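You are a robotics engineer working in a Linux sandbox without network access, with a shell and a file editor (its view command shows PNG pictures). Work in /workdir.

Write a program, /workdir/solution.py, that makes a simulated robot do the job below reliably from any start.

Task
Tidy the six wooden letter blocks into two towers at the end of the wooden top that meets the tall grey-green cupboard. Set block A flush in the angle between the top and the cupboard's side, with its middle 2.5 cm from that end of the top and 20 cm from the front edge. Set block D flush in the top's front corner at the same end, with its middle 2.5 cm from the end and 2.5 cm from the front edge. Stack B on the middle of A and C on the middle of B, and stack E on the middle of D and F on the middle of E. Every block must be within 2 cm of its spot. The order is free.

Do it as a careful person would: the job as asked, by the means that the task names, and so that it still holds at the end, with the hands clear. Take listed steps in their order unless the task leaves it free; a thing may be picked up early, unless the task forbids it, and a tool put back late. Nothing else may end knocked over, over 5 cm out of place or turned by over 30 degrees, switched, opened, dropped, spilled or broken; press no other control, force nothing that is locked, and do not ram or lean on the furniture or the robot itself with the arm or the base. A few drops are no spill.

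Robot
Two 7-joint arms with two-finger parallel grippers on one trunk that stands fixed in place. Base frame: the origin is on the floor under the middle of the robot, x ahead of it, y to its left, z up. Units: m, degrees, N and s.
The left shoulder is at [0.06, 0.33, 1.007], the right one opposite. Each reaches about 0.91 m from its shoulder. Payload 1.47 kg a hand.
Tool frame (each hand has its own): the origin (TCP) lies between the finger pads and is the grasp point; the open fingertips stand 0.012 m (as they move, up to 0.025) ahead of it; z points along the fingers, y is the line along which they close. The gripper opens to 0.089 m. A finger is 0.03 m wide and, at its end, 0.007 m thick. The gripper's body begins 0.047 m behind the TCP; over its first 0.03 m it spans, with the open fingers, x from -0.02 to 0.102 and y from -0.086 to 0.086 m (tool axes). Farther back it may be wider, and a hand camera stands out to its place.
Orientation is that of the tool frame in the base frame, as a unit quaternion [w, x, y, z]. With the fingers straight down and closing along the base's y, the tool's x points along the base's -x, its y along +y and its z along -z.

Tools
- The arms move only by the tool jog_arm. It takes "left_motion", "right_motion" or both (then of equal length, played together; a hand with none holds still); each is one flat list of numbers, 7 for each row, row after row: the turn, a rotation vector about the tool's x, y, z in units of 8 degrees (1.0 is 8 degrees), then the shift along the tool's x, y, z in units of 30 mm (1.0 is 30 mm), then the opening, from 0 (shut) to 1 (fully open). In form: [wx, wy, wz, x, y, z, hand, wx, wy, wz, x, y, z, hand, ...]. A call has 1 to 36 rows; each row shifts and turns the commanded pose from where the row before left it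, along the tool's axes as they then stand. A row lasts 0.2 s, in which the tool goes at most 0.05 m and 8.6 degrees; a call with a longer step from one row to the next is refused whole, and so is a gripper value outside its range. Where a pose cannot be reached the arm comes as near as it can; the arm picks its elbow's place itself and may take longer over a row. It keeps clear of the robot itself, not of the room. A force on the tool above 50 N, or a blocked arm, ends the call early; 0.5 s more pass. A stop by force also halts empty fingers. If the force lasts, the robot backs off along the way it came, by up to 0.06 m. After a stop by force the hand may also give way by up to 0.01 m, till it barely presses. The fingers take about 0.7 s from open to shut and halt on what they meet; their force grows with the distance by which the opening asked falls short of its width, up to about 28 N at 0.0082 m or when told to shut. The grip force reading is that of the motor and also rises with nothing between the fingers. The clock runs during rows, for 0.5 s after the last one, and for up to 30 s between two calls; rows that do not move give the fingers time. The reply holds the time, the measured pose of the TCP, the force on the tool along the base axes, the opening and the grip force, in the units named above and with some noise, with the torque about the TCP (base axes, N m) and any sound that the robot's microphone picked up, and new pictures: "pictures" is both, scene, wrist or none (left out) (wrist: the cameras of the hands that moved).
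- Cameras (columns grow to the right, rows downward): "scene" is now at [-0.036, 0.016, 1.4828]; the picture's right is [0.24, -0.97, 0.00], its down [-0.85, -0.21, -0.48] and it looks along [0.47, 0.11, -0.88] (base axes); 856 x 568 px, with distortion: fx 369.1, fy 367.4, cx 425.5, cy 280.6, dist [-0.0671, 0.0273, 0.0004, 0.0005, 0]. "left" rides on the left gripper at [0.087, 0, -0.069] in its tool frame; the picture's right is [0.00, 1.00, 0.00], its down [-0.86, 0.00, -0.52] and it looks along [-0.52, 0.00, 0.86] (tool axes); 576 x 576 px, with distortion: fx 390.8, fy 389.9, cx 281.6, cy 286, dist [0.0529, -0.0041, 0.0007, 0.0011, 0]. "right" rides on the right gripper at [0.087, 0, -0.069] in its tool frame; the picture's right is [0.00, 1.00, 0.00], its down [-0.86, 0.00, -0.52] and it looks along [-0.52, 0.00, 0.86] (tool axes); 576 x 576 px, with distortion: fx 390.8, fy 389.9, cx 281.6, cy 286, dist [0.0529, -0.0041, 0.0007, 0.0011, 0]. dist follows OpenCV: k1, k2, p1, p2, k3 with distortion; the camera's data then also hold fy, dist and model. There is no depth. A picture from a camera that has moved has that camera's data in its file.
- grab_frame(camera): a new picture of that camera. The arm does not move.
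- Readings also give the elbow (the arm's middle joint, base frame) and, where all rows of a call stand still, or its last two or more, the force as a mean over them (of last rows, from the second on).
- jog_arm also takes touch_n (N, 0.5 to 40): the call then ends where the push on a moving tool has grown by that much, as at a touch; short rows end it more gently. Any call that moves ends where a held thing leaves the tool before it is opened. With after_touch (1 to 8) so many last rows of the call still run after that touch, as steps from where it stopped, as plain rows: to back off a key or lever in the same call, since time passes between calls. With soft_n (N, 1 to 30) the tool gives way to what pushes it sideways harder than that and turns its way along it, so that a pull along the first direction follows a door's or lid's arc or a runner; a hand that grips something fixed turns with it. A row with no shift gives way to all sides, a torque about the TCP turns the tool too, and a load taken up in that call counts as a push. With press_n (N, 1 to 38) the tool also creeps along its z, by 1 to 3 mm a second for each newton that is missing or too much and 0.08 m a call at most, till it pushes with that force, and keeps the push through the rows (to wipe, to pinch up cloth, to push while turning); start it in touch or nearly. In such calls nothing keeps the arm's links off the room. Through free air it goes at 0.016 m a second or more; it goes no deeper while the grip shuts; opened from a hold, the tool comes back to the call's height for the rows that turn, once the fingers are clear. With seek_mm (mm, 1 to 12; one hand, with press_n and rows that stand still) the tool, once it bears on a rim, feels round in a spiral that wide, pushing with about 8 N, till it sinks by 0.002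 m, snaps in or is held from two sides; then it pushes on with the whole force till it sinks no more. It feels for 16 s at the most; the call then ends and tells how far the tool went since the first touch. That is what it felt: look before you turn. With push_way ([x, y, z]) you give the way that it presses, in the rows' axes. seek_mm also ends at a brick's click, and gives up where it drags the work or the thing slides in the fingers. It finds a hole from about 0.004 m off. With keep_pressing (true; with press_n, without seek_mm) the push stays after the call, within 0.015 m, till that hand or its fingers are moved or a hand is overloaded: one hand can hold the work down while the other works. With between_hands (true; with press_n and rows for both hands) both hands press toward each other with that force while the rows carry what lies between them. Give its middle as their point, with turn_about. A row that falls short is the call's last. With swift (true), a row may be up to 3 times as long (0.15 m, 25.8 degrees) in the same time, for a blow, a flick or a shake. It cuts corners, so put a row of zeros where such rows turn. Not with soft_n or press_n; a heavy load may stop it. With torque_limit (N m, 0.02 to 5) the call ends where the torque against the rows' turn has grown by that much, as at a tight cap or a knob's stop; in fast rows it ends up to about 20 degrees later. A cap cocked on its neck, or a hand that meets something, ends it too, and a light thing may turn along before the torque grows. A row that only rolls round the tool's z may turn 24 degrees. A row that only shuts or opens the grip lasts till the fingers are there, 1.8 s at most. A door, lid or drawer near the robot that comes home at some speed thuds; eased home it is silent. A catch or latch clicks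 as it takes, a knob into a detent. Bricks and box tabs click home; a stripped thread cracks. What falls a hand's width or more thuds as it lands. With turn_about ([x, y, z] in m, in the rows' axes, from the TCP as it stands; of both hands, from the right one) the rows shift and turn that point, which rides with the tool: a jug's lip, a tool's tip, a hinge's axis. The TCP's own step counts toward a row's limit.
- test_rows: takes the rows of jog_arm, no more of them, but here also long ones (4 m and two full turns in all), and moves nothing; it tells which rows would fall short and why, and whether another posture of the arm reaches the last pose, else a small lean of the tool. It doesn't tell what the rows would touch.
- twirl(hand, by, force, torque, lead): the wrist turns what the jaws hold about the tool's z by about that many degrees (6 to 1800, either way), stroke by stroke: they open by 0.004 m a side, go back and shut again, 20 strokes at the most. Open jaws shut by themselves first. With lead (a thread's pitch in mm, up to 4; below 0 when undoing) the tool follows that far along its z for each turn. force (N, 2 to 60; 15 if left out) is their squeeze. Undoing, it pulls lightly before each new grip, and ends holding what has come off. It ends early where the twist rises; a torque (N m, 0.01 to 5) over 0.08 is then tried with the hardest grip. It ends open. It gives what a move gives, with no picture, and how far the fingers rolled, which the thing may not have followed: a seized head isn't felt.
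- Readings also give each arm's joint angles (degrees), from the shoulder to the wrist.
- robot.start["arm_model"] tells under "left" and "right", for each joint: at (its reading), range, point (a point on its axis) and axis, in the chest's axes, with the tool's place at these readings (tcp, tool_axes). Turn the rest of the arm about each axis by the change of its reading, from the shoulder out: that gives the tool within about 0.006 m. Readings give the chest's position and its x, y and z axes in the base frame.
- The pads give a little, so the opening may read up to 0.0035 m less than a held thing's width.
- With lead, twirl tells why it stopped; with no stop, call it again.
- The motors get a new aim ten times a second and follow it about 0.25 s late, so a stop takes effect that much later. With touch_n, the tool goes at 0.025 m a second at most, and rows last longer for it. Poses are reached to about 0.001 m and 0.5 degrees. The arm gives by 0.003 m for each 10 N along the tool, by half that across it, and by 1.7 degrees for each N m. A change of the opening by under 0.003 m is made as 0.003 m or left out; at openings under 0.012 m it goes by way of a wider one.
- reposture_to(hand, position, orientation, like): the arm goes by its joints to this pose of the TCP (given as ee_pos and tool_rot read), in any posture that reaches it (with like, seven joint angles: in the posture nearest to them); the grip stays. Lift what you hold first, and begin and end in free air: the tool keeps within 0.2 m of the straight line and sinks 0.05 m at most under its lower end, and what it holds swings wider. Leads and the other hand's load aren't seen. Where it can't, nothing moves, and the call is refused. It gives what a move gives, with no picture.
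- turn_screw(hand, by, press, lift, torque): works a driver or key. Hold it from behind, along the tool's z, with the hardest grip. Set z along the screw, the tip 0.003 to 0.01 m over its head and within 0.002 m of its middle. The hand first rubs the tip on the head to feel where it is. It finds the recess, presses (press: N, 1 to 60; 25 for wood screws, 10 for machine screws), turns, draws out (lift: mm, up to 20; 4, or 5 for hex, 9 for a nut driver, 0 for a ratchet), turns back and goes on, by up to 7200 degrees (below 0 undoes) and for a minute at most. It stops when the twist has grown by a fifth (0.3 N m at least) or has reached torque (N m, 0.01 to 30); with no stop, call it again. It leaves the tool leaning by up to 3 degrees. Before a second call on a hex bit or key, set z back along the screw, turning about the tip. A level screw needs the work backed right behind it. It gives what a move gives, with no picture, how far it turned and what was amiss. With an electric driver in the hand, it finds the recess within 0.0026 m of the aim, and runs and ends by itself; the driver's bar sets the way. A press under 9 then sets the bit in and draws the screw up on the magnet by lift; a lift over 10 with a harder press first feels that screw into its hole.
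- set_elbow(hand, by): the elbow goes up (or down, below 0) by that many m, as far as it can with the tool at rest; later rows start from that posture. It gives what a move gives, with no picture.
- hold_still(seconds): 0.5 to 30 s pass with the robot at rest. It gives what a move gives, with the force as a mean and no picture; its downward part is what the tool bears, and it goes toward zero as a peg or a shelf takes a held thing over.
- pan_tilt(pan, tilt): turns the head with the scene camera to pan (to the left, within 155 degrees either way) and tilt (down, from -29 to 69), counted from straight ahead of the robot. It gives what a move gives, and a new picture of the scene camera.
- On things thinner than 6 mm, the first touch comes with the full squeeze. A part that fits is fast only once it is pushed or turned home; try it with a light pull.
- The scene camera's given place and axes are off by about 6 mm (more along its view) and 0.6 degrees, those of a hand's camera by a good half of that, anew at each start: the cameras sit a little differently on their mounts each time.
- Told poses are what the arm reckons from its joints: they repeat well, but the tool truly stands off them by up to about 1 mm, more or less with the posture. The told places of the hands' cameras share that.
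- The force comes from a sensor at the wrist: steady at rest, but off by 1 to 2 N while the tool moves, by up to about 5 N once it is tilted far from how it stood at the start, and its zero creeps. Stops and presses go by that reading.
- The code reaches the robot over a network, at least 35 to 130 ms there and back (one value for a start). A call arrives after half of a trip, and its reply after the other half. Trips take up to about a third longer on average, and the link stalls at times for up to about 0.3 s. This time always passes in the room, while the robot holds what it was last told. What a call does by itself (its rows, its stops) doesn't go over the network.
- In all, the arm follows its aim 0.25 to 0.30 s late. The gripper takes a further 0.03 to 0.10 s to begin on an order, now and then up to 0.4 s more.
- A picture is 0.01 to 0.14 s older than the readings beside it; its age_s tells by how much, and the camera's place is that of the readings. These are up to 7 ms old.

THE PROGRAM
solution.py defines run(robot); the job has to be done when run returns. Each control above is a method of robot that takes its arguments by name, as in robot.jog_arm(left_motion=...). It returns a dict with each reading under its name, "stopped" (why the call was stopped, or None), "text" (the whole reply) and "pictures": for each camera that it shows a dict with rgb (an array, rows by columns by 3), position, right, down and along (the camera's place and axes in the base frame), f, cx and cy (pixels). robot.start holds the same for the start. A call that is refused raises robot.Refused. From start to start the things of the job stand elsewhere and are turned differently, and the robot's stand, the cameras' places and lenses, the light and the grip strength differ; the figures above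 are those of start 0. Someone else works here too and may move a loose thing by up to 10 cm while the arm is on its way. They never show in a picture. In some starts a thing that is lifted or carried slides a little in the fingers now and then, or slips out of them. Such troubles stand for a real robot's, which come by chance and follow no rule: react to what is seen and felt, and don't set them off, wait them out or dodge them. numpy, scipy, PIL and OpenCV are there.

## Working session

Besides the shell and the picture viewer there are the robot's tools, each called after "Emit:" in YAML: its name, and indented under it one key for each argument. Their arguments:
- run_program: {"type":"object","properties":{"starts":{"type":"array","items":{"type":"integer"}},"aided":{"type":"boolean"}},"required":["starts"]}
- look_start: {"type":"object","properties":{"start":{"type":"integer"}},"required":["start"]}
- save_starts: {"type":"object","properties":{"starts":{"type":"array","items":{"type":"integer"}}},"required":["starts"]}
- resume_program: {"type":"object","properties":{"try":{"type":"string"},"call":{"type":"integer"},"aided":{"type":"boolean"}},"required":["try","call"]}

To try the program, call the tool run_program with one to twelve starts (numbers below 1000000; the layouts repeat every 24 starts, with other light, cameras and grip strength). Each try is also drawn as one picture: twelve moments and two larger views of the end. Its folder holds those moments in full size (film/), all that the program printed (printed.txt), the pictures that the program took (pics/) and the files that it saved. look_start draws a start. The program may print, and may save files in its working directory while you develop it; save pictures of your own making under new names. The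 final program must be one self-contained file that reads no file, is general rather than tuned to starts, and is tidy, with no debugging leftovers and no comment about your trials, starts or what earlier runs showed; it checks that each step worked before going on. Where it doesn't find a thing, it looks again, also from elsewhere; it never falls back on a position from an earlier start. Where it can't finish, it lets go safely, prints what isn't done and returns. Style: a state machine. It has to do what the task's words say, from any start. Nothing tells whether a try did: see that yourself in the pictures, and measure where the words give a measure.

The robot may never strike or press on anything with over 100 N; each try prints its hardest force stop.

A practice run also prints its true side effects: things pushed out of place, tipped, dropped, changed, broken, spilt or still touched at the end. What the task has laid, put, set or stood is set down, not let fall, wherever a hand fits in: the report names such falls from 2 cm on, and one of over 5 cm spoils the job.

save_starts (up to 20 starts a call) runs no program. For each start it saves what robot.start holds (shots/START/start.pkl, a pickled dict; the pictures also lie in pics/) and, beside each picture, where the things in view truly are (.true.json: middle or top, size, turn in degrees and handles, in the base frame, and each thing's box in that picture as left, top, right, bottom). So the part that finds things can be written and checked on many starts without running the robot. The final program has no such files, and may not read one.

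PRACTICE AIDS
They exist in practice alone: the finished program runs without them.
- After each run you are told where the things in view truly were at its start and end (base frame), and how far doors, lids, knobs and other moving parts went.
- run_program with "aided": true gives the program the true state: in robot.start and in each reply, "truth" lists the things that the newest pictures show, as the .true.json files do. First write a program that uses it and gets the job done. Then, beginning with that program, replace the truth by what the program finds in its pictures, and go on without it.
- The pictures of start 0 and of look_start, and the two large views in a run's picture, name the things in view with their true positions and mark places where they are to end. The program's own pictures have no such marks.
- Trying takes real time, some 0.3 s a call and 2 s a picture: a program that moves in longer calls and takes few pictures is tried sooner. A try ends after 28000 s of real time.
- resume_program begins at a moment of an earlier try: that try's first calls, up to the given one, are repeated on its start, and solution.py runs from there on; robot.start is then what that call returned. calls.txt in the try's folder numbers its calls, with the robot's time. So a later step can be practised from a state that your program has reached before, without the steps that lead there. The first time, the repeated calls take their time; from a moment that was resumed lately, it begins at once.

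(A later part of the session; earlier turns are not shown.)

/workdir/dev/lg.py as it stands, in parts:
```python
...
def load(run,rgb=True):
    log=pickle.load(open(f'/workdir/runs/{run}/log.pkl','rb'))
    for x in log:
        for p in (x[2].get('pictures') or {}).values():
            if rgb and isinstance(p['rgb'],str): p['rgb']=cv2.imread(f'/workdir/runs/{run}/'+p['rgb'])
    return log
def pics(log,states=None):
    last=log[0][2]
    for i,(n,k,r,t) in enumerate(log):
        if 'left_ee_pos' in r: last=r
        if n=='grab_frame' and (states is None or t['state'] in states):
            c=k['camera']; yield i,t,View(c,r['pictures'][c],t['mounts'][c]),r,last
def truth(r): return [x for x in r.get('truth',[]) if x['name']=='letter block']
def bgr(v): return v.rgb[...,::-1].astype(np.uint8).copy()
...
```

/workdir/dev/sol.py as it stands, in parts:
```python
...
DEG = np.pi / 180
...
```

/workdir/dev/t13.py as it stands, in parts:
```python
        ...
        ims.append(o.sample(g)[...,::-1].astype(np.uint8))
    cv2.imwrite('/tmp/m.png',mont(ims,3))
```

```bash
cd /workdir; cat dev/src/30_bare.py dev/src/60_hands.py dev/lg.py; cat dev/mk.sh dev/wrap.py
```

```text
# ---------------------------------------------------------------------------- tumbled blocks
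# A block has its letter on the top and, upright, on one side. Its other faces are bare wood.

SIDE_FACE = np.array([[0.0, 0, 1], [1, 0, 0], [0, 1, 0]])  # right, up and outward on the side at +x


def square_scores(views, grid, step):
    """For each point of a level grid, how well the pictures show a bare face there, square to the
    grid: the strength of its four edges, less the detail between them."""
    out, span = round((SIDE / 2 - 0.0009) / step), round(0.028 / step) | 1
    edges, detail, count = np.zeros((2, 2, *grid.shape[:2])), 0.0, 0.5
    for view in views:
        shown = ndimage.minimum_filter(view.sample(grid, view.usable) > 0.99, 2 * span - 3, mode="constant")
        hues = view.sample(grid, view.hues) * np.float32([1, 1.5, 3])
        for axis, order in enumerate([(1, 0, 0), (0, 1, 0)]):
            rise = ndimage.gaussian_filter(hues, (0.0012 / step, 0.0012 / step, 0), order) * 0.003 / step
            edge = length(ndimage.uniform_filter1d(rise, span, 1 - axis))
            edge = edge / np.sqrt(1 + edge / 0.2)
            edges[axis] += shown * [np.roll(edge, out, axis), np.roll(edge, -out, axis)]
            detail += shown * ndimage.uniform_filter(np.abs(rise[..., 0]), span)
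        count += shown
    return (edges.prod(axis=(0, 1)) ** 0.25 - detail) / count


def find_bare_top(views, middle, reach, possible=lambda centres: True):
    """The block, at the level of `middle` and within reach of it, whose outline shows best; or None."""
    best = Block(middle, 0.0)
    for step, yaws in ((0.0015, np.arange(-45, 45, 6)), (0.0005, np.arange(-4, 5))):
        span, found = np.arange(-reach - 0.027, reach + 0.027, step), []
        for yaw in best.yaw + yaws * DEG:
            centres = flat_grid(span, span, 0.0) @ yawed(yaw).T + best.centre
            scores = square_scores(views, centres + UP * SIDE / 2, step) * possible(centres)
            found.append((scores.max(), Block(centres[np.unravel_index(scores.argmax(), scores.shape)], yaw)))
        score, best = max(found, key=lambda candidate: candidate[0])
        reach = 0.003
    return best if score > 0.085 else None


def read_side(views, side, letter):
    """What the pictures show on a block's side at +x: how squarely they face it, whether it bears
    this letter, and by how many quarter turns the letter is off upright."""
    axes, middle = side.axes @ SIDE_FACE, side.centre + side.axes[:, 0] * SIDE / 2

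    def squareness(view):
        way = view.position - middle
        return way @ axes[:, 2] / length(way) * view.sample(FACE @ axes.T + middle, view.usable).min()

    view, shares, readings = max(views, key=squareness), [], []
    for k, x, y in itertools.product(range(4), *[(-0.0015, 0, 0.0015)] * 2):
        points = (FACE @ yawed(k * np.pi / 2).T + [x, y, 0]) @ axes.T + middle
        face = fine_pattern(view.sample(points, view.hues)).reshape(-1, 3)
        shares.append(np.sum((PATTERNS[letter].T @ face) ** 2) / (np.sum(face ** 2) + 0.01))
        readings.append((legibility(face, letter), k))
    return squareness(view), squareness(view) > 0.2 and max(shares) > 0.42, max(readings)[1]


def is_side_of(view, seen, block):
    """Whether a block seen by its top letter is only this block's side: aslant, the two look alike."""
    outward = np.array([side.axes[:, 0] for side in block.sides])
    middles = block.centre + outward * SIDE / 2
    as_tops = view.lift(view.project(middles), seen.top)
    facing = np.sum((view.position - middles) * outward, axis=1) > 0
    return (facing & (length((as_tops - seen.centre)[:, :2]) < 0.012)).any()


def recognise(view, block, letter):
    """A block whose top shows no letter, by a side letter or its outline near this place; or None."""
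    if any(read_side([view], side, letter)[1] for side in block.sides):
        return block
    outline = find_bare_top([view], block.centre, 0.01)
    return outline if outline is None or outline.differs(block) else block


def side_to_turn_up(views, block, letter, letter_on_top):
    """The bearing of the side that should be the block's top, or None if it stands right."""
    found = [(side.yaw, *read_side(views, side, letter)) for side in block.sides]
    lettered = {yaw: turns for yaw, _, shown, turns in found if shown}
    if letter_on_top:
        return next((yaw for yaw, turns in lettered.items() if turns == 2), None)
    for yaw, turns in lettered.items():  # of two, the true top has the other at its letter's foot
        if any(abs(wrap(other - yaw - turns * np.pi / 2)) < DEG for other in lettered):
            return yaw
    return next(iter(lettered), min(found, key=lambda side: side[1])[0])

# ---------------------------------------------------------------------------- the robot

class Body:
    """The robot's controls, with the arms' state kept up to date."""

    def __init__(self, robot):
        self.robot = robot
        self.arms = {hand: Arm(hand, robot.start) for hand in HANDS}
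        self.openings = {hand: arm.width for hand, arm in self.arms.items()}
        self.mounts = {camera: np.zeros(6) for camera in (*HANDS, "scene")}

    def view(self, camera, reply=None):
        reply = reply or self.robot.grab_frame(camera=camera)
        return View(camera, reply["pictures"][camera], self.mounts[camera])

    def view_from_head(self, pan, tilt):
        self.robot.pan_tilt(pan=pan, tilt=tilt)
        return self.view("scene")

    def read(self, reply):
        for arm in self.arms.values():
            arm.read(reply)

    def raise_elbow(self, arm):
        self.read(self.robot.set_elbow(hand=arm.hand, by=0.15))

    def drive(self, arm, poses, opening=None, **guard):
        """Move through the poses and come to rest. Returns whether the hand got to the last."""
        if opening is not None:
            self.openings[arm.hand] = opening
        hand = min(self.openings[arm.hand] / FULL_OPENING, 1.0)
        goal = poses[-1] if poses else arm.pose
        rows, position, axes = [], arm.pose.position, arm.axes
        for pose in [*poses, goal, goal]:
            spin = turn_of(axes.T @ pose.axes) / ROW_TURN
            parts = int(np.ceil(length(spin) / 1.05)) or 1
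            for _ in range(parts):
                shift = axes.T @ (pose.position - position) / ROW_SHIFT
                rows.append([*spin / parts, *shift / parts, hand])
                axes = axes @ turn(spin / parts * ROW_TURN)
            position = pose.position
        for batch in np.array_split(rows, int(np.ceil(len(rows) / MAX_ROWS))):
            reply = self.robot.jog_arm(**{f"{arm.hand}_motion": batch.ravel().tolist()}, **guard)
            self.read(reply)
            if reply["stopped"]:
                return False
        return (length(arm.pose.position - goal.position) < 0.004
                and length(turn_of(arm.axes.T @ goal.axes)) < 2 * DEG)


import sys,pickle; sys.path.insert(0,'/workdir/dev')
from sol import *; from mont import mont
np.set_printoptions(precision=4, suppress=True, linewidth=200)
def load(run,rgb=True):
    log=pickle.load(open(f'/workdir/runs/{run}/log.pkl','rb'))
    for x in log:
        for p in (x[2].get('pictures') or {}).values():
            if rgb and isinstance(p['rgb'],str): p['rgb']=cv2.imread(f'/workdir/runs/{run}/'+p['rgb'])
    return log
def pics(log,states=None):
    last=log[0][2]
    for i,(n,k,r,t) in enumerate(log):
        if 'left_ee_pos' in r: last=r
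        if n=='grab_frame' and (states is None or t['state'] in states):
            c=k['camera']; yield i,t,View(c,r['pictures'][c],t['mounts'][c]),r,last
def truth(r): return [x for x in r.get('truth',[]) if x['name']=='letter block']
def bgr(v): return v.rgb[...,::-1].astype(np.uint8).copy()
def survey_of(run):
    log=load(run); M={h:np.zeros(6) for h in (*HANDS,'scene')}
    V=[View(v.camera,v.picture,M[v.camera]) for i,t,v,r,_ in pics(log,('survey',))]
    over=[v for i,t,v,r,_ in pics(log,('find_top',)) if v.camera=='scene'][-1]
    c,y,f=next(t['room'] for i,t,*_ in pics(log,('survey',))); room=Room(c,y); room.cupboard_front=f
    rec=[(v,s) for v in V for s in find_panels(v,c[2]+.04,room.to_base([.17,.3,0]),.33)]
    h,e=calibrate(rec,{k:M[k] for k in HANDS},c[2]); room.corner[2]=h
    B={}
    for v,s in rec:
        a=read_panel(v,h+.04,v.lift(s.pixel[None],h+.04)[0,:2])
        if a and a.clear: B[a.letter]=a.block
    return over,V,room,B
def held_truth(log):
    """for pictures with a block in hand: true offset in the tool (mm) minus nominal, and tilt"""
    for i,t,v,r,last in pics(log,('grasp','set_down')):
        m=t['move']; h=m[1]
        if not .035<last[h+'_grip_width']<.044: continue
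        w,*q=last[h+'_tool_rot']; R=Rotation.from_quat([*q,w]).as_matrix(); p=np.array(last[h+'_ee_pos'])
        T=truth(r)
        if not T: continue
        x=min(T,key=lambda x:length(np.array(x['centre'])-p))
        if length(np.array(x['centre'])-p)>.04: continue
        yield i,t,v,R,p,x,((np.array(x['centre'])-p)@R-m[3])*1000
def job_at(run,call):
    """arms, room, blocks, tag as they stood at that call"""
    log=load(run,False); t=log[call][3]; st=log[0][2]
    arms=[Arm(h,st) for h in HANDS]; last=[x[2] for x in log[:call+1] if 'left_ee_pos' in x[2]][-1]
    for a in arms: a.read(last)
    room=Room(*t['room'][:2]); room.cupboard_front=t['room'][2]; room.gaps=pickle.load(open(f'/workdir/runs/{run}/gaps.pkl','rb'))
    return arms,room,{k:Block(*v) for k,v in t['blocks'].items()},t
#!/bin/bash
cd /workdir; bash dev/build.sh; cat dev/sol.py "$@" dev/trace.py dev/wrap.py > solution.py; python3 -m py_compile solution.py

# ---- practice-only logging wrapper
import pickle, re, time
np.set_printoptions(precision=4, suppress=True, linewidth=200)
class Logged:
    def __init__(s, robot):
        s.r = robot; s.start = robot.start; s.Refused = robot.Refused; s.log = [('start', {}, robot.start, None)]; s.tag = None; s.n = 0
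    def __getattr__(s, name):
        def call(**kw):
            r = getattr(s.r, name)(**kw); s.n += 1
            s.log.append((name, kw, r, s.tag() if s.tag else None))
            extra = [l for l in r['text'].split('\n') if l and not re.match(r'(clock|left_|right_|chest|head pan|(left|right) joints allow|taken|truth|picture)', l)]
            extra = [e for e in extra if not (e.startswith('stopped') and 'as much as was asked' in e)]
            if extra and name not in ('grab_frame', 'set_elbow'): print('   [%d %s t=%s]' % (s.n, name, r.get('clock')), ' | '.join(e[:110] for e in extra if not (e.startswith('stopped') and 'as much as was asked' in e)))
            return r
        return call
_run = run
def run(robot):
    global LOG
    LOG = Logged(robot)
    try: _run(LOG)
    finally:
        for i, (_, _, r, _) in enumerate(LOG.log):
            for c, p in (r.get('pictures') or {}).items():
                if isinstance(p['rgb'], np.ndarray): cv2.imwrite('f%03d_%s.png' % (i, c), p['rgb'], [cv2.IMWRITE_PNG_COMPRESSION, 1]); p['rgb'] = 'f%03d_%s.png' % (i, c)
        pickle.dump(LOG.log, open('log.pkl', 'wb')); print('cpu', round(time.process_time()))
```

```bash
cd /workdir; cat dev/trace.py; sed -n 1,140p runs/019_start29/printed.txt | cut -c1-220
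```

```text
# ---- practice-only trace
def _trace():
    def wrapstate(name):
        f = getattr(Job, name)
        def g(self):
            LOG.tag = lambda: dict(state=name, move=self.move and (self.move.letter, self.move.arm.hand, self.move.grip.lean, self.move.grip.offset.copy(), self.move.source.centre.copy(), self.move.source.yaw, self.move.target.centre.copy(), self.move.target.yaw),
                                   blocks={k: (b.centre.copy(), b.yaw) for k, b in self.blocks.items()}, mounts={k: v.copy() for k, v in self.body.mounts.items()},
                                   room=self.room and (self.room.corner.copy(), self.room.yaw, self.room.cupboard_front))
            nxt = f(self)
            m = self.move
            if name == 'choose' and nxt is State.APPROACH:
                print('%d %s:%s l%d%s h%d>%d %s' % (LOG.n, m.letter, m.arm.hand[0], round(m.grip.lean / DEG), 'TIP' if m.grip is not m.release else 'k%d' % round(m.grip.askew / DEG) if m.grip.askew else '', round(wrap(m.source.yaw) / DEG), round(wrap(m.target.yaw) / DEG), '' if self.room.to_top(m.target.centre)[1] < .06 else m.target.centre.round(3)))
            elif name == 'inspect':
                print(LOG.n, 'inspect', {k: round(wrap(v) / DEG) for k, v in self.lying.items()}, len(self.mirages))
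            elif name == 'survey' and self.room:
                pickle.dump(self.room.gaps, open('gaps.pkl', 'wb'))
                print('room', self.room.corner, round(self.room.yaw / DEG, 2), round(self.room.cupboard_front, 3), ''.join(sorted(self.blocks)))
            elif (name, nxt.name) not in (('find_top', 'SURVEY'), ('approach', 'GRASP'), ('grasp', 'CARRY'), ('carry', 'SET_DOWN'), ('set_down', 'CHECK'), ('check', 'CHOOSE'), ('choose', 'REVIEW'), ('review', 'FINISH'), ('finish', 'END')):
                print('%d %s>%s' % (LOG.n, name, nxt.name))
            if name == 'put_away':
                LOG.aways = LOG.__dict__.get('aways', 0) + 1
                if LOG.aways > 3: return State.END
            return nxt
        setattr(Job, name, g)
    for s in State:
        if hasattr(Job, s.name.lower()): wrapstate(s.name.lower())
_trace()
room [ 0.405  -0.1721  0.8504] -0.15 0.081 ABCDEF
38 A:l l26 h-88>90 
49 B:l l26 h105>90 
   [54 jog_arm t=131.8] stopped in row 14 (left hand): the held thing left the tool; the commanded pose is now the measured one
54 carry>DROPPED
57 dropped>CHOOSE
57 choose>SEARCH
67 search>INSPECT
75 inspect {} 1
75 choose>SEARCH
83 search>INSPECT
89 inspect {} 2
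89 choose>SEARCH
142 search>INSPECT
145 inspect {} 3
145 choose>SEARCH
200 search>CHOOSE
200 A:r l40 h91>180 [ 0.595 -0.043  0.87 ]
206 grasp>CHOOSE
206 A:r l40 h90>90 
211 grasp>CHOOSE
211 A:l l40 h90>90 
223 A:l l40 h81>90 [ 0.595 -0.043  0.87 ]
228 grasp>CHOOSE
228 A:l l40k14 h81>90 [ 0.595 -0.043  0.87 ]
233 carry>PUT_AWAY
233 put_away>CARRY
234 carry>PUT_AWAY
234 put_away>CARRY
240 A:l l33 h59>90 
   [245 jog_arm t=926.0] stopped in row 5 (left hand): the held thing left the tool; the commanded pose is now the measured one
245 carry>DROPPED
248 dropped>CHOOSE
248 choose>SEARCH
250 search>CHOOSE
250 choose>INSPECT
258 inspect {} 3
258 A:l l33 h59>90 
263 carry>PUT_AWAY
263 put_away>CARRY
264 carry>PUT_AWAY
264 put_away>CARRY
cpu 390
```

```bash
cd /workdir; cat > /tmp/a.py <<'E'
from lg import *
log=load('019_start29')
ims=[]
for i,t,v,r,last in pics(log):
    if 50<i<90:
        T=truth(r)
        print(i,t['state'],v.camera,[ (np.round(x['centre'],3).tolist(),x.get('turn')) for x in T if x['centre'][1]<-0.05], {k:b[0].round(3).tolist() for k,b in t['blocks'].items() if k in 'AB'})
        im=bgr(v); cv2.putText(im,f"{i} {t['state']}",(5,25),0,0.8,(0,0,255),2); ims.append(im)
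print(len(ims))
W=4
ims=[cv2.resize(x,(480,480)) for x in ims[:12]]
while len(ims)%W: ims.append(np.zeros_like(ims[0]))
cv2.imwrite('/tmp/m.png',np.vstack([np.hstack(ims[k:k+W]) for k in range(0,len(ims),W)]))
E
cd dev; OMP_NUM_THREADS=1 PYTHONPATH=. python3 /tmp/a.py
```

```text
Traceback (most recent call last):
  File "/tmp/a.py", line 1, in <module>
    from lg import *
  File "/workdir/dev/lg.py", line 2, in <module>
    from sol import *; from mont import mont
    ^^^^^^^^^^^^^^^^^
  File "/workdir/dev/sol.py", line 15, in <module>
    import cv2
ModuleNotFoundError: No module named 'cv2'
```

View /tmp/m.png

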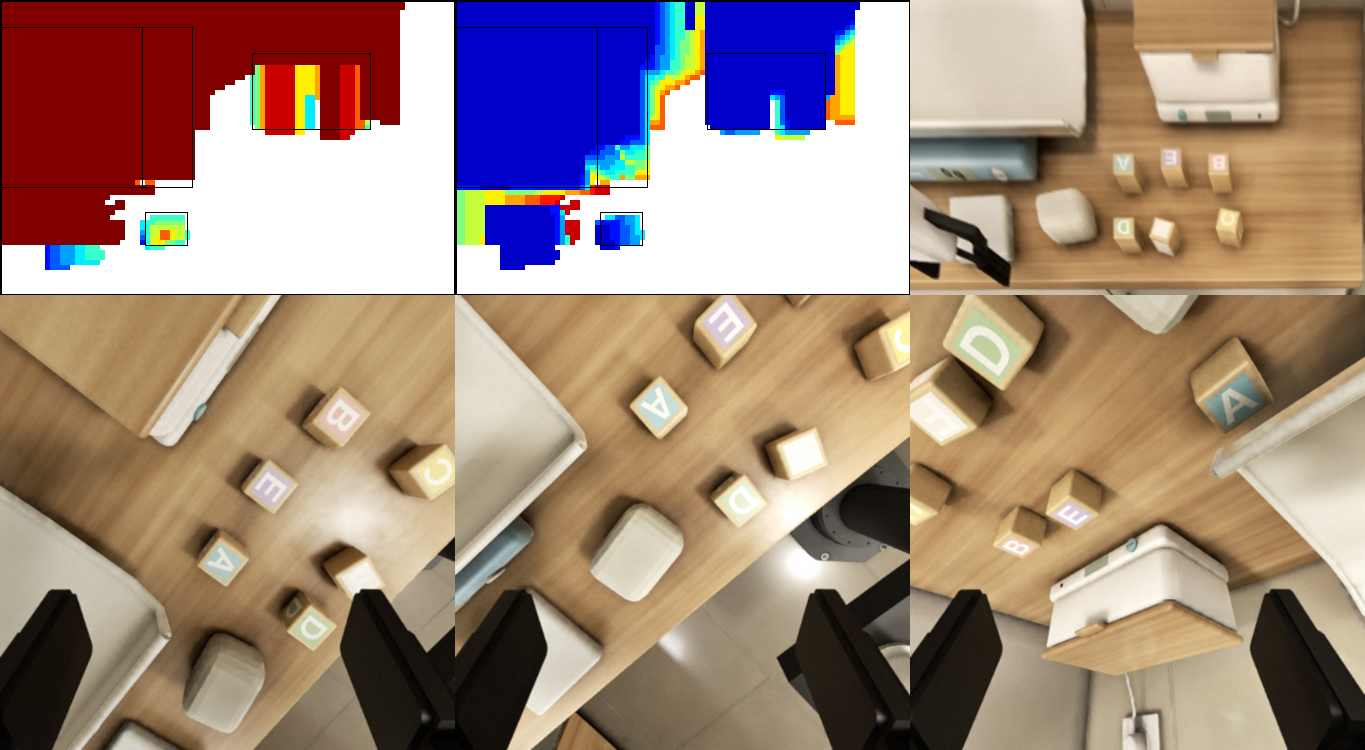

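```bash
cd /workdir/dev; cp /tmp/a.py a1.py; OMP_NUM_THREADS=1 python3 a1.py
```

```text
51 approach left [([0.606, -0.148, 0.87], None)] {'B': [0.598, 0.123, 0.87], 'A': [0.606, -0.149, 0.87]}
57 dropped left [([0.608, -0.159, 0.87], None), ([0.583, -0.102, 0.87], None)] {'A': [0.606, -0.149, 0.87]}
61 search right [([0.608, -0.159, 0.87], None), ([0.583, -0.102, 0.87], None)] {'A': [0.608, -0.16, 0.87]}
63 search right [([0.608, -0.159, 0.87], None), ([0.583, -0.102, 0.87], None)] {'A': [0.608, -0.16, 0.87]}
65 search right [([0.608, -0.159, 0.87], None), ([0.583, -0.102, 0.87], None)] {'A': [0.608, -0.16, 0.87]}
67 search right [([0.608, -0.159, 0.87], None), ([0.583, -0.102, 0.87], None)] {'A': [0.608, -0.16, 0.87]}
69 inspect right [([0.608, -0.159, 0.87], None), ([0.583, -0.102, 0.87], None)] {'A': [0.608, -0.16, 0.87], 'B': [0.58, -0.103, 0.87]}
71 inspect right [([0.608, -0.159, 0.87], None), ([0.583, -0.102, 0.87], None)] {'A': [0.608, -0.16, 0.87], 'B': [0.58, -0.103, 0.87]}
73 inspect right [([0.608, -0.159, 0.87], None), ([0.583, -0.102, 0.87], None)] {'A': [0.608, -0.16, 0.87], 'B': [0.58, -0.103, 0.87]}
75 inspect right [([0.608, -0.159, 0.87], None), ([0.583, -0.102, 0.87], None)] {'A': [0.608, -0.16, 0.87], 'B': [0.58, -0.103, 0.87]}
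77 search right [([0.608, -0.159, 0.87], None), ([0.583, -0.102, 0.87], None)] {'A': [0.608, -0.16, 0.87]}
79 search right [([0.608, -0.159, 0.87], None), ([0.583, -0.102, 0.87], None)] {'A': [0.608, -0.16, 0.87]}
81 search right [([0.608, -0.159, 0.87], None), ([0.583, -0.102, 0.87], None)] {'A': [0.608, -0.16, 0.87]}
83 search right [([0.608, -0.159, 0.87], None), ([0.583, -0.102, 0.87], None)] {'A': [0.608, -0.16, 0.87]}
85 inspect right [([0.608, -0.159, 0.87], None), ([0.583, -0.102, 0.87], None)] {'A': [0.608, -0.16, 0.87], 'B': [0.693, 0.007, 0.87]}
87 inspect right [([0.608, -0.159, 0.87], None), ([0.583, -0.102, 0.87], None)] {'A': [0.608, -0.16, 0.87], 'B': [0.693, 0.007, 0.87]}
89 inspect right [([0.608, -0.159, 0.87], None), ([0.583, -0.102, 0.87], None)] {'A': [0.608, -0.16, 0.87], 'B': [0.693, 0.007, 0.87]}
17
```

View /tmp/m.png

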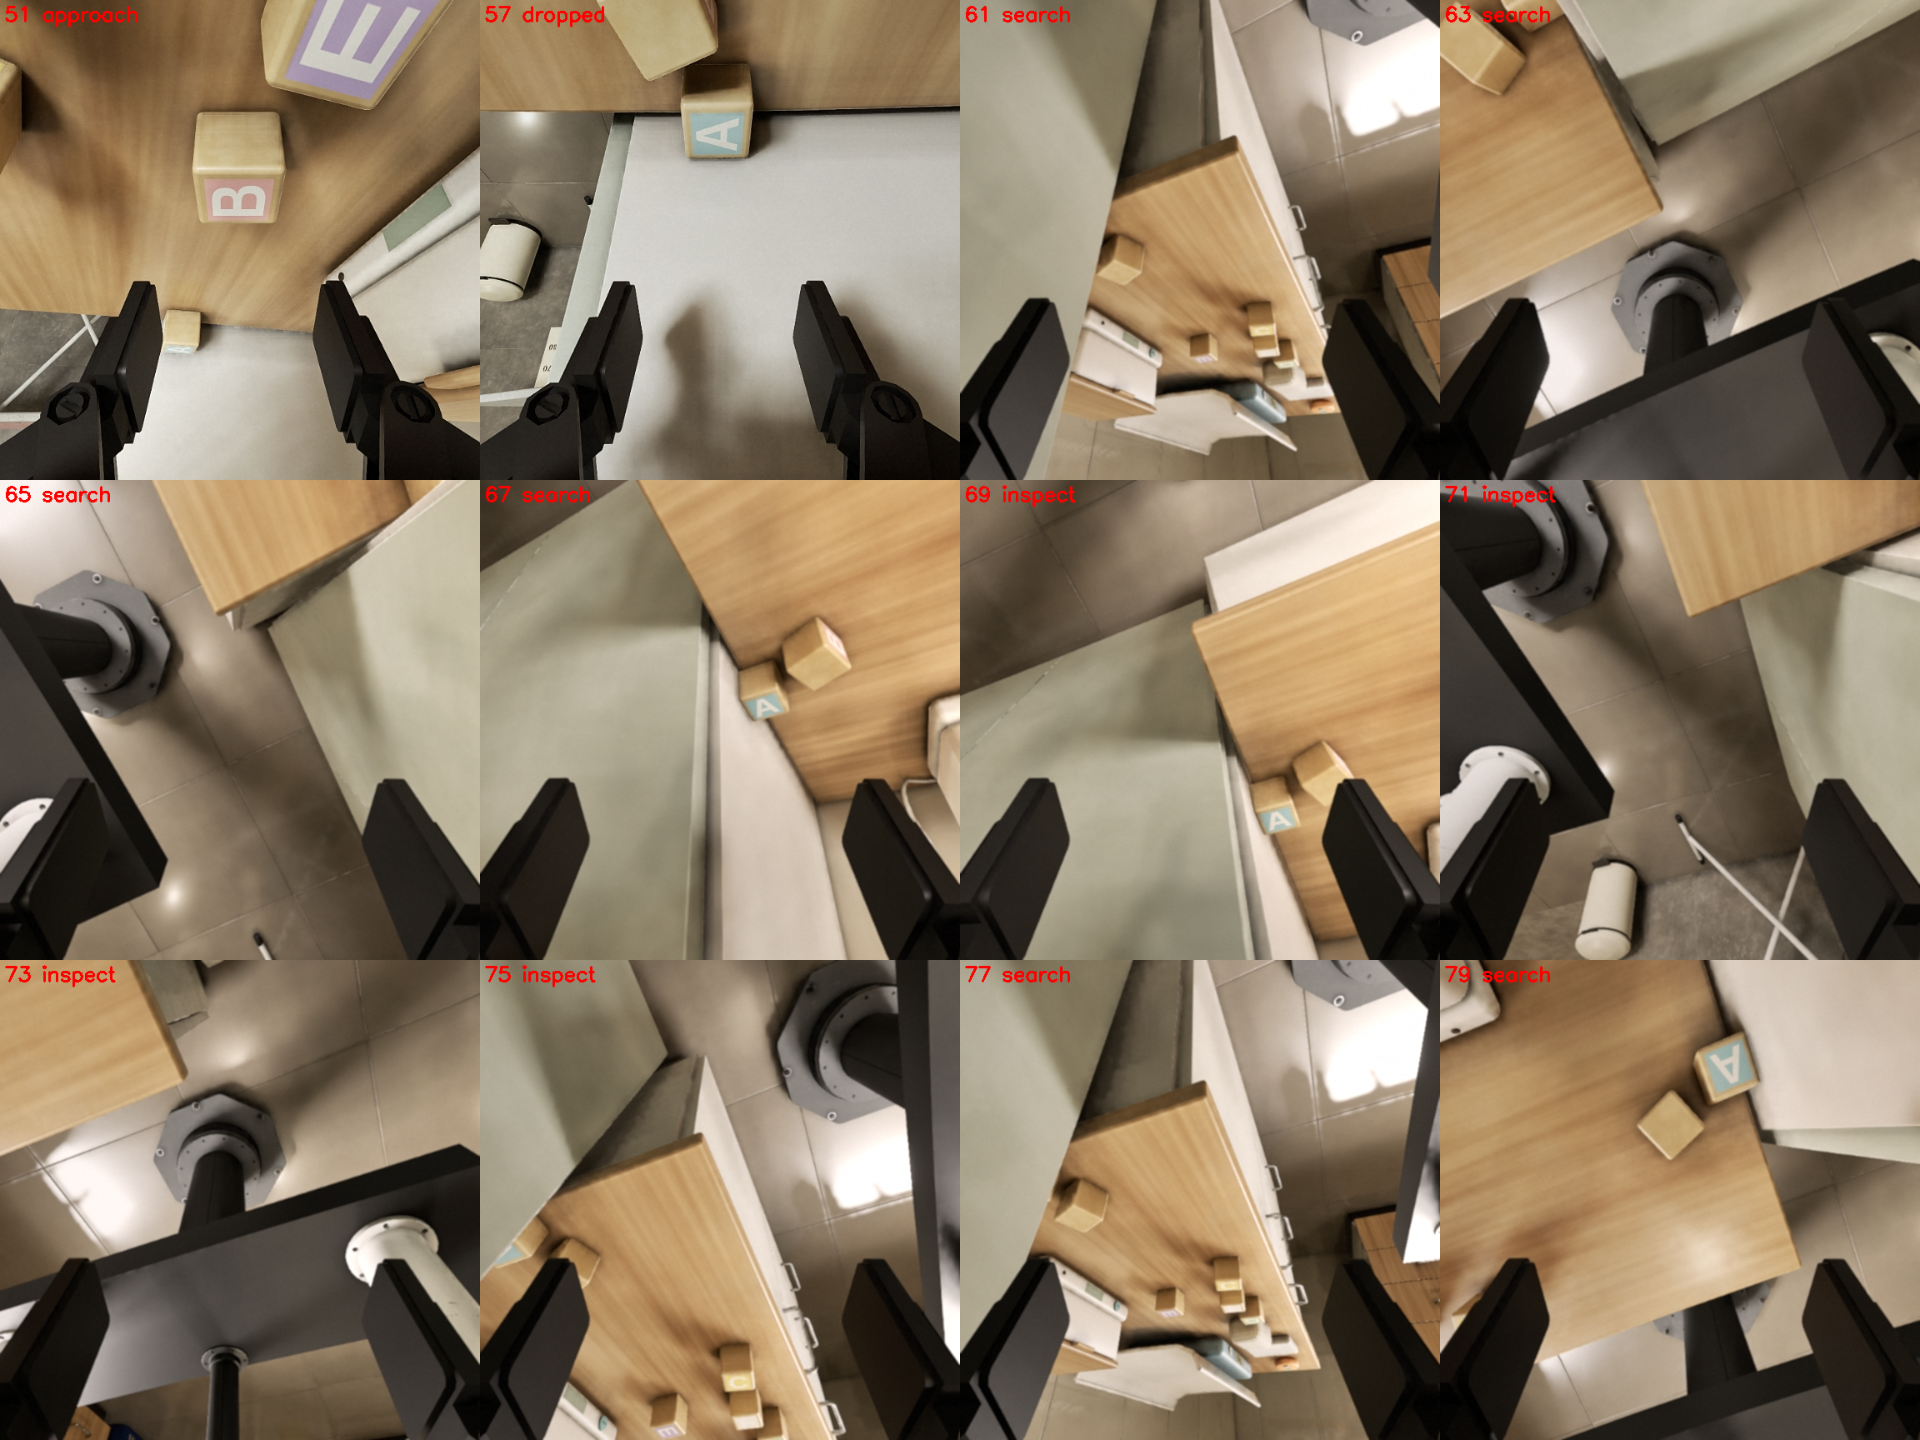

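```bash
cd /workdir/dev; cat ../runs/019_start30/printed.txt | cut -c1-160 | tail -22; cat ../runs/019_start33/printed.txt | cut -c1-160 | tail -32; cat > a1.py <<'E'
from lg import *
for run in ('019_start30','019_start33'):
    log=load(run,False)
    on=False
    for i,(n,k,r,t) in enumerate(log):
        if t and t['move'] and t['move'][0]=='D' and t['state'] in ('grasp','carry','set_down','put_away','dropped'):
            h=t['move'][1]
            if h+'_ee_pos' in r: print(run,i,n,t['state'],np.array(r[h+'_ee_pos']),r[h+'_grip_width'],np.array(r[h+'_wrist_force']),round(t['move'][2]/DEG),(r['stopped'] or '')[:40])
            else: print(run,i,n,t['state'],[ (x['centre'],x.get('size'),x.get('turn_deg')) for x in truth(r)])
E
python3 a1.py | cut -c1-260 | head -70
```

```text
room [ 0.4059 -0.2227  0.8501] -0.04 0.064 ABCDEF
38 A:l l26 h0>90 
48 B:l l26 h90>90 
59 C:l l26 h124>90 
70 D:l l26 h-180>180 
77 set_down>PUT_AWAY
77 put_away>CARRY
79 set_down>PUT_AWAY
79 put_away>CARRY
81 set_down>PUT_AWAY
81 put_away>CARRY
83 set_down>PUT_AWAY
84 put_away>DROPPED
cpu 28
room [ 0.4067 -0.1729  0.849 ] 0.03 0.099 ABCDEF
38 A:l l26 h-90>90 
49 B:l l26 h90>90 
60 C:l l26 h0>90 
71 D:l l0 h-90>-180 
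77 set_down>PUT_AWAY
77 put_away>CARRY
79 set_down>PUT_AWAY
79 put_away>CARRY
   [80 jog_arm t=183.1] stopped in row 6 (left hand): the held thing left the tool; the commanded pose is now the measured one
80 carry>DROPPED
83 dropped>CHOOSE
83 choose>SEARCH
91 search>INSPECT
99 inspect {'D': -169} 0
99 D:l l33TIP h-169>-90 [ 0.537 -0.043  0.869]
109 choose>INSPECT
117 inspect {} 0
117 D:l l0 h-180>-180 
   [123 jog_arm t=296.4] stopped in row 7 (left hand): the held thing left the tool; the commanded pose is now the measured one
123 carry>DROPPED
126 dropped>CHOOSE
126 choose>INSPECT
136 inspect {} 0
136 D:r l13 h116>90 
146 E:r l26 h-180>-180 
157 F:r l0 h173>-180 
Both towers stand.
cpu 99
019_start30 74 jog_arm grasp [0.473  0.204  0.8854] 0.0598 [-0.1  0.5  0.1] 26 
019_start30 75 jog_arm grasp [0.4731 0.2039 0.8855] 0.0399 [-0.1  0.8  0.3] 26 
019_start30 76 jog_arm carry [ 0.4237 -0.1981  0.919 ] 0.0399 [-0.3  0.6 -0.5] 26 
019_start30 77 jog_arm set_down [ 0.4239 -0.1986  0.9186] 0.0399 [-0.2  0.7 -0.2] 26 stopped in row 1 (left hand): the force 
019_start30 78 jog_arm carry [ 0.4684 -0.0929  0.9202] 0.0399 [-0.4  0.5 -0.5] 26 
019_start30 79 jog_arm set_down [ 0.469  -0.0931  0.9183] 0.0399 [-0.2  0.8  0.2] 26 stopped in row 1 (left hand): the force 
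019_start30 80 jog_arm carry [ 0.4687 -0.0322  0.9201] 0.0399 [-0.2  0.3 -0.6] 26 
019_start30 81 jog_arm set_down [ 0.4691 -0.0326  0.9181] 0.0399 [-0.4  0.9 -0.2] 26 stopped in row 1 (left hand): the force 
019_start30 82 jog_arm carry [ 0.4987 -0.0017  0.9203] 0.0399 [-0.3  0.7 -0.3] 26 
019_start30 83 jog_arm set_down [ 0.4993 -0.0031  0.918 ] 0.0399 [-0.5  0.6 -0.4] 26 stopped in row 1 (left hand): the force 
019_start30 84 jog_arm put_away [ 0.4985 -0.0032  0.9177] 0.0399 [-0.1  0.9  0. ] 26 stopped in row 3 (left hand): the force 
019_start33 74 jog_arm grasp [0.4797 0.3084 0.8798] 0.06 [ 0.1 -0.1  0.1] 0 
019_start33 75 jog_arm grasp [0.4808 0.3084 0.8798] 0.04 [-0.2  0.1  2.4] 0 
019_start33 76 jog_arm carry [ 0.4313 -0.148   0.9412] 0.04 [-0.2 -0.2 -0.4] 0 
019_start33 77 jog_arm set_down [ 0.4317 -0.1483  0.9135] 0.04 [ 0.1 -0.1  0. ] 0 stopped in row 2 (left hand): the force 
019_start33 78 jog_arm carry [ 0.4762 -0.0428  0.9444] 0.04 [ 0.2 -0.4 -0.2] 0 
019_start33 79 jog_arm set_down [ 0.4762 -0.0423  0.913 ] 0.04 [ 0.  -0.1  0.7] 0 stopped in row 2 (left hand): the force 
019_start33 80 jog_arm carry [0.4766 0.017  0.944 ] 0.0 [0.1 0.  0.1] 0 stopped in row 6 (left hand): the held t
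019_start33 81 jog_arm dropped [0.4764 0.0169 0.9438] 0.06 [-0.3 -0.1  0.4] 0 
019_start33 82 jog_arm dropped [0.4764 0.0172 1.0194] 0.06 [ 0.2 -0.2  0.2] 0 
019_start33 83 grab_frame dropped [([0.607, -0.148, 0.87], [0.04, 0.04, 0.04], None), ([0.607, -0.147, 0.91], [0.04, 0.04, 0.04], None), ([0.607, -0.147, 0.95], [0.04, 0.04, 0.04], None), ([0.412, -0.019, 0.87], [0.04, 0.04, 0.04], None), ([0.61, 0.217, 0.87],
019_start33 102 jog_arm grasp [ 0.3996 -0.02    0.8879] 0.06 [ 0.7 -0.3 -0.4] 33 
019_start33 103 jog_arm grasp [ 0.3996 -0.0206  0.888 ] 0.04 [ 0.8 -0.5 -0.3] 33 
019_start33 104 jog_arm carry [ 0.5363 -0.0245  0.9167] 0.04 [ 1.2 -0.4  0. ] 33 
019_start33 105 jog_arm set_down [ 0.5368 -0.0239  0.8876] 0.04 [ 1.4 -0.4  0.1] 33 
019_start33 106 jog_arm set_down [ 0.5372 -0.024   0.8827] 0.04 [ 1.2 -0.6  0.9] 33 stopped in row 6 (left hand): the force 
019_start33 107 jog_arm set_down [ 0.5369 -0.024   0.8825] 0.06 [ 1.3 -0.4  0.4] 33 
019_start33 121 jog_arm grasp [ 0.5376 -0.0405  0.8794] 0.06 [ 0.  -0.2  0.1] 0 
019_start33 122 jog_arm grasp [ 0.5375 -0.0412  0.8802] 0.04 [ 1.  -0.4  2.5] 0 
019_start33 123 jog_arm carry [ 0.4836 -0.094   0.9451] 0.0 [ 0.3 -0.2  0.3] 0 stopped in row 7 (left hand): the held t
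019_start33 124 jog_arm dropped [ 0.4832 -0.0944  0.9451] 0.06 [ 0.2 -0.3  0.3] 0 
019_start33 125 jog_arm dropped [ 0.4835 -0.0938  1.0188] 0.06 [ 0.1 -0.1  0. ] 0 
019_start33 126 grab_frame dropped [([0.607, -0.148, 0.87], [0.04, 0.04, 0.04], None), ([0.607, -0.147, 0.91], [0.04, 0.04, 0.04], None), ([0.607, -0.147, 0.95], [0.04, 0.04, 0.04], None), ([0.482, -0.099, 0.87], [0.04, 0.04, 0.04], None), ([0.61, 0.217, 0.87]
019_start33 139 jog_arm grasp [ 0.4806 -0.0969  0.8816] 0.06 [0.4 0.1 0.3] 13 
019_start33 140 jog_arm grasp [ 0.4807 -0.0968  0.8817] 0.04 [0.3 0.1 0.2] 13 
019_start33 141 jog_arm carry [ 0.4324 -0.1444  0.9262] 0.04 [ 0.4  0.  -0.2] 13 
019_start33 142 jog_arm set_down [ 0.4313 -0.1447  0.8895] 0.04 [ 0.5 -0.2 -0.2] 13 
019_start33 143 jog_arm set_down [ 0.4314 -0.1446  0.882 ] 0.04 [0.2 0.  0. ] 13 stopped in row 7 (right hand): the force
019_start33 144 jog_arm set_down [ 0.4314 -0.1447  0.882 ] 0.06 [0.2 0.  0.1] 13 
```

```bash
cd /workdir/dev; cat t19.py; ls ../runs | sed 's/_start.*//' | uniq -c | tr '\n' ' '; OMP_NUM_THREADS=1 python3 t19.py 2>&1 | tail -70 | cut -c1-200
```

```text
"""slip-outs: where the tool was, and where the block came to lie"""
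import sys,os; sys.path.insert(0,'/workdir/dev')
from lg import *
for run in sorted(os.listdir('/workdir/runs')):
    if not run.startswith(tuple(sys.argv[1:])): continue
    log=load(run,False)
    for i,(n,k,r,t) in enumerate(log):
        if r.get('stopped') and 'left the tool' in str(r['stopped']):
            m=t['move']; h=m[1]; room=Room(*t['room'][:2]); p=room.to_top(np.array(r[h+'_ee_pos']))
            end=None
            for x in log[i+1:i+14]:
                T=truth(x[2])
                if len(T)==6: end=T['ABCDEF'.index(m[0])]; break
            rows=len(k[h+'_motion'])//7
            print(run,i,t['state'],m[0],'lean',round(m[2]/DEG),'rows',rows,'src',room.to_top(m[4])[:2].round(3),'tool',p.round(3),'lies',end and (room.to_top(np.array(end['centre'])).round(3),end.get('tilt')))
      1 003       1 004       1 005       3 006       1 007       4 008       4 009       2 010       1 011       1 012       2 013       3 014       8 015       8 016       1 017       4 018      12 019 
```

```bash
cd /workdir/dev; OMP_NUM_THREADS=1 python3 t19.py 00 01 2>&1 | tail -70 | cut -c1-200
```

```text
Traceback (most recent call last):
  File "/workdir/dev/t19.py", line 6, in <module>
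    log=load(run,False)
  File "/workdir/dev/lg.py", line 7, in load
    for p in (x[2].get('pictures') or {}).values():
              ~^^^
IndexError: tuple index out of range
```

```bash
cd /workdir/dev; OMP_NUM_THREADS=1 python3 t19.py 008 009 01 2>&1 | tail -70 | cut -c1-200
```

```text
Traceback (most recent call last):
  File "/workdir/dev/t19.py", line 6, in <module>
    log=load(run,False)
  File "/workdir/dev/lg.py", line 5, in load
    log=pickle.load(open(f'/workdir/runs/{run}/log.pkl','rb'))
                    ~~~~^^^^^^^^^^^^^^^^^^^^^^^^^^^^^^^^^^^^^
FileNotFoundError: [Errno 2] No such file or directory: '/workdir/runs/008_start0/log.pkl'
```

```bash
cd /workdir/dev; sed -i "s#if not run.startswith(tuple(sys.argv\[1:\])): continue#if not run.startswith(tuple(sys.argv[1:])) or not os.path.exists(f'/workdir/runs/{run}/log.pkl'): continue#" t19.py; OMP_NUM_THREADS=1 python3 t19.py 009 01 2>&1 | tail -70 | cut -c1-200
```

```text
015_start14 64 carry C lean 26 rows 16 src [0.075 0.229] tool [0.087 0.218 0.15 ] lies (array([0.119, 0.231, 0.018]), 90)
015_start14 200 carry F lean 13 rows 17 src [0.076 0.305] tool [0.076 0.308 0.136] lies (array([0.076, 0.306, 0.018]), 0)
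015_start9 99 carry F lean 13 rows 20 src [0.098 0.406] tool [0.089 0.37  0.156] lies (array([0.095, 0.407, 0.02 ]), 0)
016_start15 78 carry D lean 0 rows 21 src [0.073 0.459] tool [0.068 0.406 0.098] lies (array([0.015, 0.442, 0.02 ]), 90)
016_start15 104 carry E lean 0 rows 20 src [0.196 0.359] tool [0.15  0.269 0.135] lies (array([0.197, 0.37 , 0.02 ]), 90)
016_start18 43 carry A lean 26 rows 24 src [0.194 0.432] tool [0.187 0.319 0.133] lies (array([0.128, 0.362, 0.02 ]), 90)
016_start18 68 carry A lean 33 rows 19 src [0.183 0.382] tool [0.184 0.352 0.104] lies (array([0.215, 0.39 , 0.02 ]), 90)
016_start18 160 carry F lean 0 rows 19 src [0.084 0.342] tool [0.05  0.161 0.173] lies (array([0.058, 0.214, 0.02 ]), 0)
016_start23 120 carry E lean 26 rows 32 src [0.256 0.36 ] tool [0.07 0.42 0.11] lies (array([0.164, 0.455, 0.02 ]), 180)
016_start28 89 carry E lean 0 rows 21 src [0.211 0.387] tool [0.211 0.387 0.127] lies (array([0.205, 0.368, 0.02 ]), 0)
016_start28 105 carry E lean 0 rows 20 src [0.205 0.368] tool [0.161 0.282 0.135] lies None
019_start29 54 carry B lean 26 rows 15 src [0.193 0.295] tool [0.201 0.031 0.111] lies (array([0.178, 0.071, 0.02 ]), 90)
019_start29 245 carry A lean 33 rows 11 src [0.13  0.188] tool [0.156 0.148 0.094] lies (array([0.131, 0.183, 0.02 ]), 0)
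019_start33 80 carry D lean 0 rows 6 src [0.073 0.481] tool [0.07  0.19  0.095] lies (array([0.005, 0.154, 0.021]), 90)
019_start33 123 carry D lean 0 rows 11 src [0.131 0.131] tool [0.077 0.079 0.096] lies (array([0.075, 0.074, 0.021]), 90)
019_start38 43 carry A lean 26 rows 32 src [0.193 0.411] tool [0.194 0.391 0.133] lies (array([0.168, 0.433, 0.02 ]), 0)
019_start38 80 carry C lean 26 rows 14 src [0.073 0.231] tool [0.097 0.197 0.113] lies (array([0.112, 0.219, 0.02 ]), 0)
```

```bash
cd /workdir/dev; cat t17.py ed.py ev.py; cat src/10_view.py src/40_room.py | head -130
```

```text
"""displaced blocks on the maps of real runs: python3 dev/t17.py N SEED run-prefixes…"""
import sys,time,os; sys.path.insert(0,'/workdir/dev')
from lg import *
from t12 import valid, THINGS
def fake(run,call=None):
    if call is None:
        log=load(run,False); call=next(i for i,x in enumerate(log) if x[3] and x[3]['state']=='approach')-1
        arms,room,B,t=job_at(run,call); t=log[call+1][3]
        B={k:Block(*v) for k,v in t['blocks'].items()}; g=room.gaps; room=Room(*t['room'][:2]); room.cupboard_front=t['room'][2]; room.gaps=g
    else: arms,room,B,t=job_at(run,call)
    J=Job.__new__(Job); J.arms=arms; J.busy=arms[0]; J.room=room; J.blocks=B; J.settled=set(); J.lying={}; J.failed=[]; J.tries=Counter()
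    return J
def show(J,m): return m and '%s:%s l%d k%d o%d%s h%d>%d %s'%(m.letter,m.arm.hand[0],round(m.grip.lean/DEG),round(m.grip.askew/DEG),round(m.grip.offset[2]*1000),' TIP' if m.grip is not m.release else '',round(wrap(m.source.yaw)/DEG),round(wrap(m.target.yaw)/DEG),J.room.to_top(m.target.centre)[:2].round(2))
def risky(p): return p[0]>.235 or p[1]>.46
if __name__=='__main__':
  N,seed=int(sys.argv[1]),int(sys.argv[2]); tot=Counter()
  for run in sorted(os.listdir('/workdir/runs')):
    if not run.startswith(tuple(sys.argv[3:])) or not os.path.exists(f'/workdir/runs/{run}/gaps.pkl'): continue
    J=fake(run); B=dict(J.blocks); room=J.room; rng=np.random.default_rng(seed+int(run.split('start')[1])); n=0; bad=[]; t=time.time(); worst=0
    while n<N:
        L=LETTERS[rng.integers(6)]; an=rng.uniform(0,2*np.pi); d=rng.uniform(.05,.1)
        b=Block(B[L].centre+[d*np.cos(an),d*np.sin(an),0],B[L].yaw+rng.uniform(-3,3)*DEG)
        BB={k:v for k,v in B.items() if k>L}
        if not valid(room,b,BB.values()): continue
        n+=1; tot['n']+=1
        if not risky(room.to_top(b.centre)): continue
        tot['risky']+=1
        J.blocks={**{k:Block(room.spot(k),room.yaw) for k in LETTERS if k<L},**BB,L:b}; J.settled={k for k in LETTERS if k<L}
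        t0=time.time(); P=J.planner(L,without=BB); m=P.plan_aside(b,P.free_places(b,J.target(L))); worst=max(worst,time.time()-t0)
        if not m: tot['bad']+=1; bad.append((L,*room.to_top(b.centre)[:2].round(3).tolist(),round(wrap(b.yaw,np.pi/2)/DEG)))
        elif m.grip not in GRIPS: tot['fetch']+=1
    print(run,room.corner[:2].round(2),bad,round(time.time()-t),round(worst),flush=True)
  print(dict(tot))
def edit(name,*pairs):
    p='/workdir/dev/src/'+name; s=open(p).read()
    for a,b in pairs:
        if isinstance(a,tuple):
            i=s.index(a[0]); j=s.index(a[1],i) if a[1] else len(s); s=s[:i]+b+s[j:]
        else:
            assert a in s,(name,a); s=s.replace(a,b)
    open(p,'w').write(s)
"""events in aided logs: blocks that moved while not in the hand"""
import sys,os; sys.path.insert(0,'/workdir/dev')
from lg import *
def events(run):
    log=load(run,False); prev=None; out=[]
    for i,(n,k,r,t) in enumerate(log):
        T=truth(r)
        if not T or not t: continue
        if n in('jog_arm','set_elbow'): last=r
        if prev is None: prev={}
        if len(T)==6: named=dict(zip('ABCDEF',T))
        else: continue
        for L,x in named.items():
            c=np.array(x['centre'])
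            if L in prev and length(c-prev[L])>.0035:
                held=t['move'] and t['move'][0]==L and t['state'] in('carry','set_down','put_away')
                if not held: out.append('%s@%d(%s %s) %s>%s t%s'%(L,i,t['state'],t['move'] and t['move'][0],prev[L][:2],c,x.get('tilt')))
            prev[L]=c
    return out
if __name__=='__main__':
    for run in sorted(os.listdir('/workdir/runs')):
        if any(run.startswith(a) for a in sys.argv[1:]) and os.path.exists(f'/workdir/runs/{run}/log.pkl'):
            try: print(run,*events(run),sep='\n   ')
            except Exception as e: print(run,'ERR',e)
# ---------------------------------------------------------------------------- pictures

class View:
    """A picture with its camera. `mount` corrects the told camera: a shift and a turn."""

    def __init__(self, camera, picture, mount):
        self.camera, self.picture, self.mount = camera, picture, mount
        self.rgb = picture["rgb"].astype(np.float32)
        self.focal = np.array([picture["f"], picture.get("fy", picture["f"])])
        self.middle = np.array([picture["cx"], picture["cy"]])
        self.dist = np.asarray(picture.get("dist", np.zeros(5)), float)
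        told = np.column_stack([picture[axis] for axis in ("right", "down", "along")])
        self.told_axes = Rotation.from_matrix(told).as_matrix()

    @property
    def position(self):
        return self.picture["position"] + self.told_axes @ self.mount[:3]

    @property
    def axes(self):
        return self.told_axes @ turn(self.mount[3:])

    @cached_property
    def hues(self):
        """Brightness, blueness and greenness, from the colours' logarithms."""
        return np.log(self.rgb + 10) @ np.float32([[1 / 3] * 3, [-1, 0, 1], [-0.7, 1.4, -0.7]]).T

    @cached_property
    def warmth(self):
        """Red over blue: high on wood, in light and shade alike."""
        return -self.hues[..., 1]

    @cached_property
    def usable(self):
        """1 where the picture shows the room, 0 on and next to the black fingers in its lower half."""
        dark = cv2.blur(self.rgb.max(axis=2), (7, 7)) < 0.4 * np.percentile(self.rgb, 75)
        dark[:round(self.middle[1] + 0.05 * self.focal[1])] = False
        dark = cv2.morphologyEx(dark.astype(np.uint8), cv2.MORPH_OPEN, np.ones((9, 9)))
        return 1 - cv2.dilate(dark, np.ones((13, 13))).astype(np.float32)

    def project(self, points):
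        """Pixels of points; far outside the picture for those out of view."""
        local = (points - self.position) @ self.axes
        depth = np.maximum(local[..., 2], 1e-3)
        x, y = (np.clip(local[..., i] / depth, -3, 3) for i in (0, 1))
        k1, k2, p1, p2, k3 = self.dist
        r2 = np.minimum(x * x + y * y, 3.0)
        gain = 1 + r2 * (k1 + r2 * (k2 + r2 * k3))
        bent = np.stack([x * gain + 2 * p1 * x * y + p2 * (r2 + 2 * x * x),
                         y * gain + 2 * p2 * x * y + p1 * (r2 + 2 * y * y)], axis=-1)
        return np.where(local[..., 2:] > 1e-3, bent * self.focal + self.middle, -1e3)

    def sample(self, points, image=None):
        """The picture (or an image like it) at points; zero outside it."""
        image = self.rgb if image is None else image
        pixels = self.project(points).astype(np.float32)
        values = cv2.remap(image, pixels.reshape(pixels.shape[0], -1, 2), None, cv2.INTER_LINEAR)
        return values.reshape(points.shape[:-1] + image.shape[2:])

    def lift(self, pixels, height):
        """The points at this height that the pixels show."""
        ideal = cv2.undistortPoints(((pixels - self.middle) / self.focal).reshape(-1, 1, 2),
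                                    np.eye(3), self.dist)[:, 0]
        rays = np.column_stack([ideal, np.ones(len(ideal))]) @ self.axes.T
        return self.position + rays * ((height - self.position[2]) / rays[:, 2:])


def flat_grid(x, y, height):
    return lattice(x, y, [height])[:, :, 0]


# ---------------------------------------------------------------------------- the room

CELL = 0.01
MAP_LOW, MAP_HIGH = np.array([-0.02, 0.0, 0.0]), np.array([0.56, 0.90, 0.13])


class Room:
    """What is known of the furniture. The top's own frame has its origin at the front corner next
    to the cupboard, x into the depth and y away from the cupboard."""

    def __init__(self, corner, yaw):
        self.corner, self.yaw = np.array(corner, float), yaw
        self.cupboard_front = 0.0  # until it is measured, the cupboard may be as deep as the top
        self.gaps = None           # distance from the other things on the top, cell by cell

    @property
    def height(self):
        return self.corner[2]

    def to_base(self, points):
        return np.asarray(points, float) @ yawed(self.yaw).T + self.corner

    def to_top(self, points):
        return (points - self.corner) @ yawed(self.yaw)

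    def spot(self, letter):
        """Where a block's middle is to end."""
        tower = next(tower for tower in TOWERS if letter in tower)
        return self.to_base([*TOWERS[tower], SIDE * (tower.index(letter) + 0.5)])

    def distance(self, points):
        """Distance of points from the top, the cupboard and the other things on the top."""
        local = self.to_top(points)
        x, y, z = local.T
        cupboard = np.hypot(np.maximum(self.cupboard_front - x, 0), np.maximum(y, 0))
        return np.min([z, cupboard, self.clutter_distance(local)], axis=0)

    def clutter_distance(self, local):
        inside = np.clip(local, MAP_LOW, MAP_HIGH)
        beyond = length(local - inside)
        if self.gaps is None:
            return beyond
        cells = (inside - MAP_LOW) / CELL
        gap = ndimage.map_coordinates(self.gaps, cells.T, order=1, mode="nearest")
        return np.hypot(np.maximum(gap, 0), beyond) + np.minimum(gap, 0)
```

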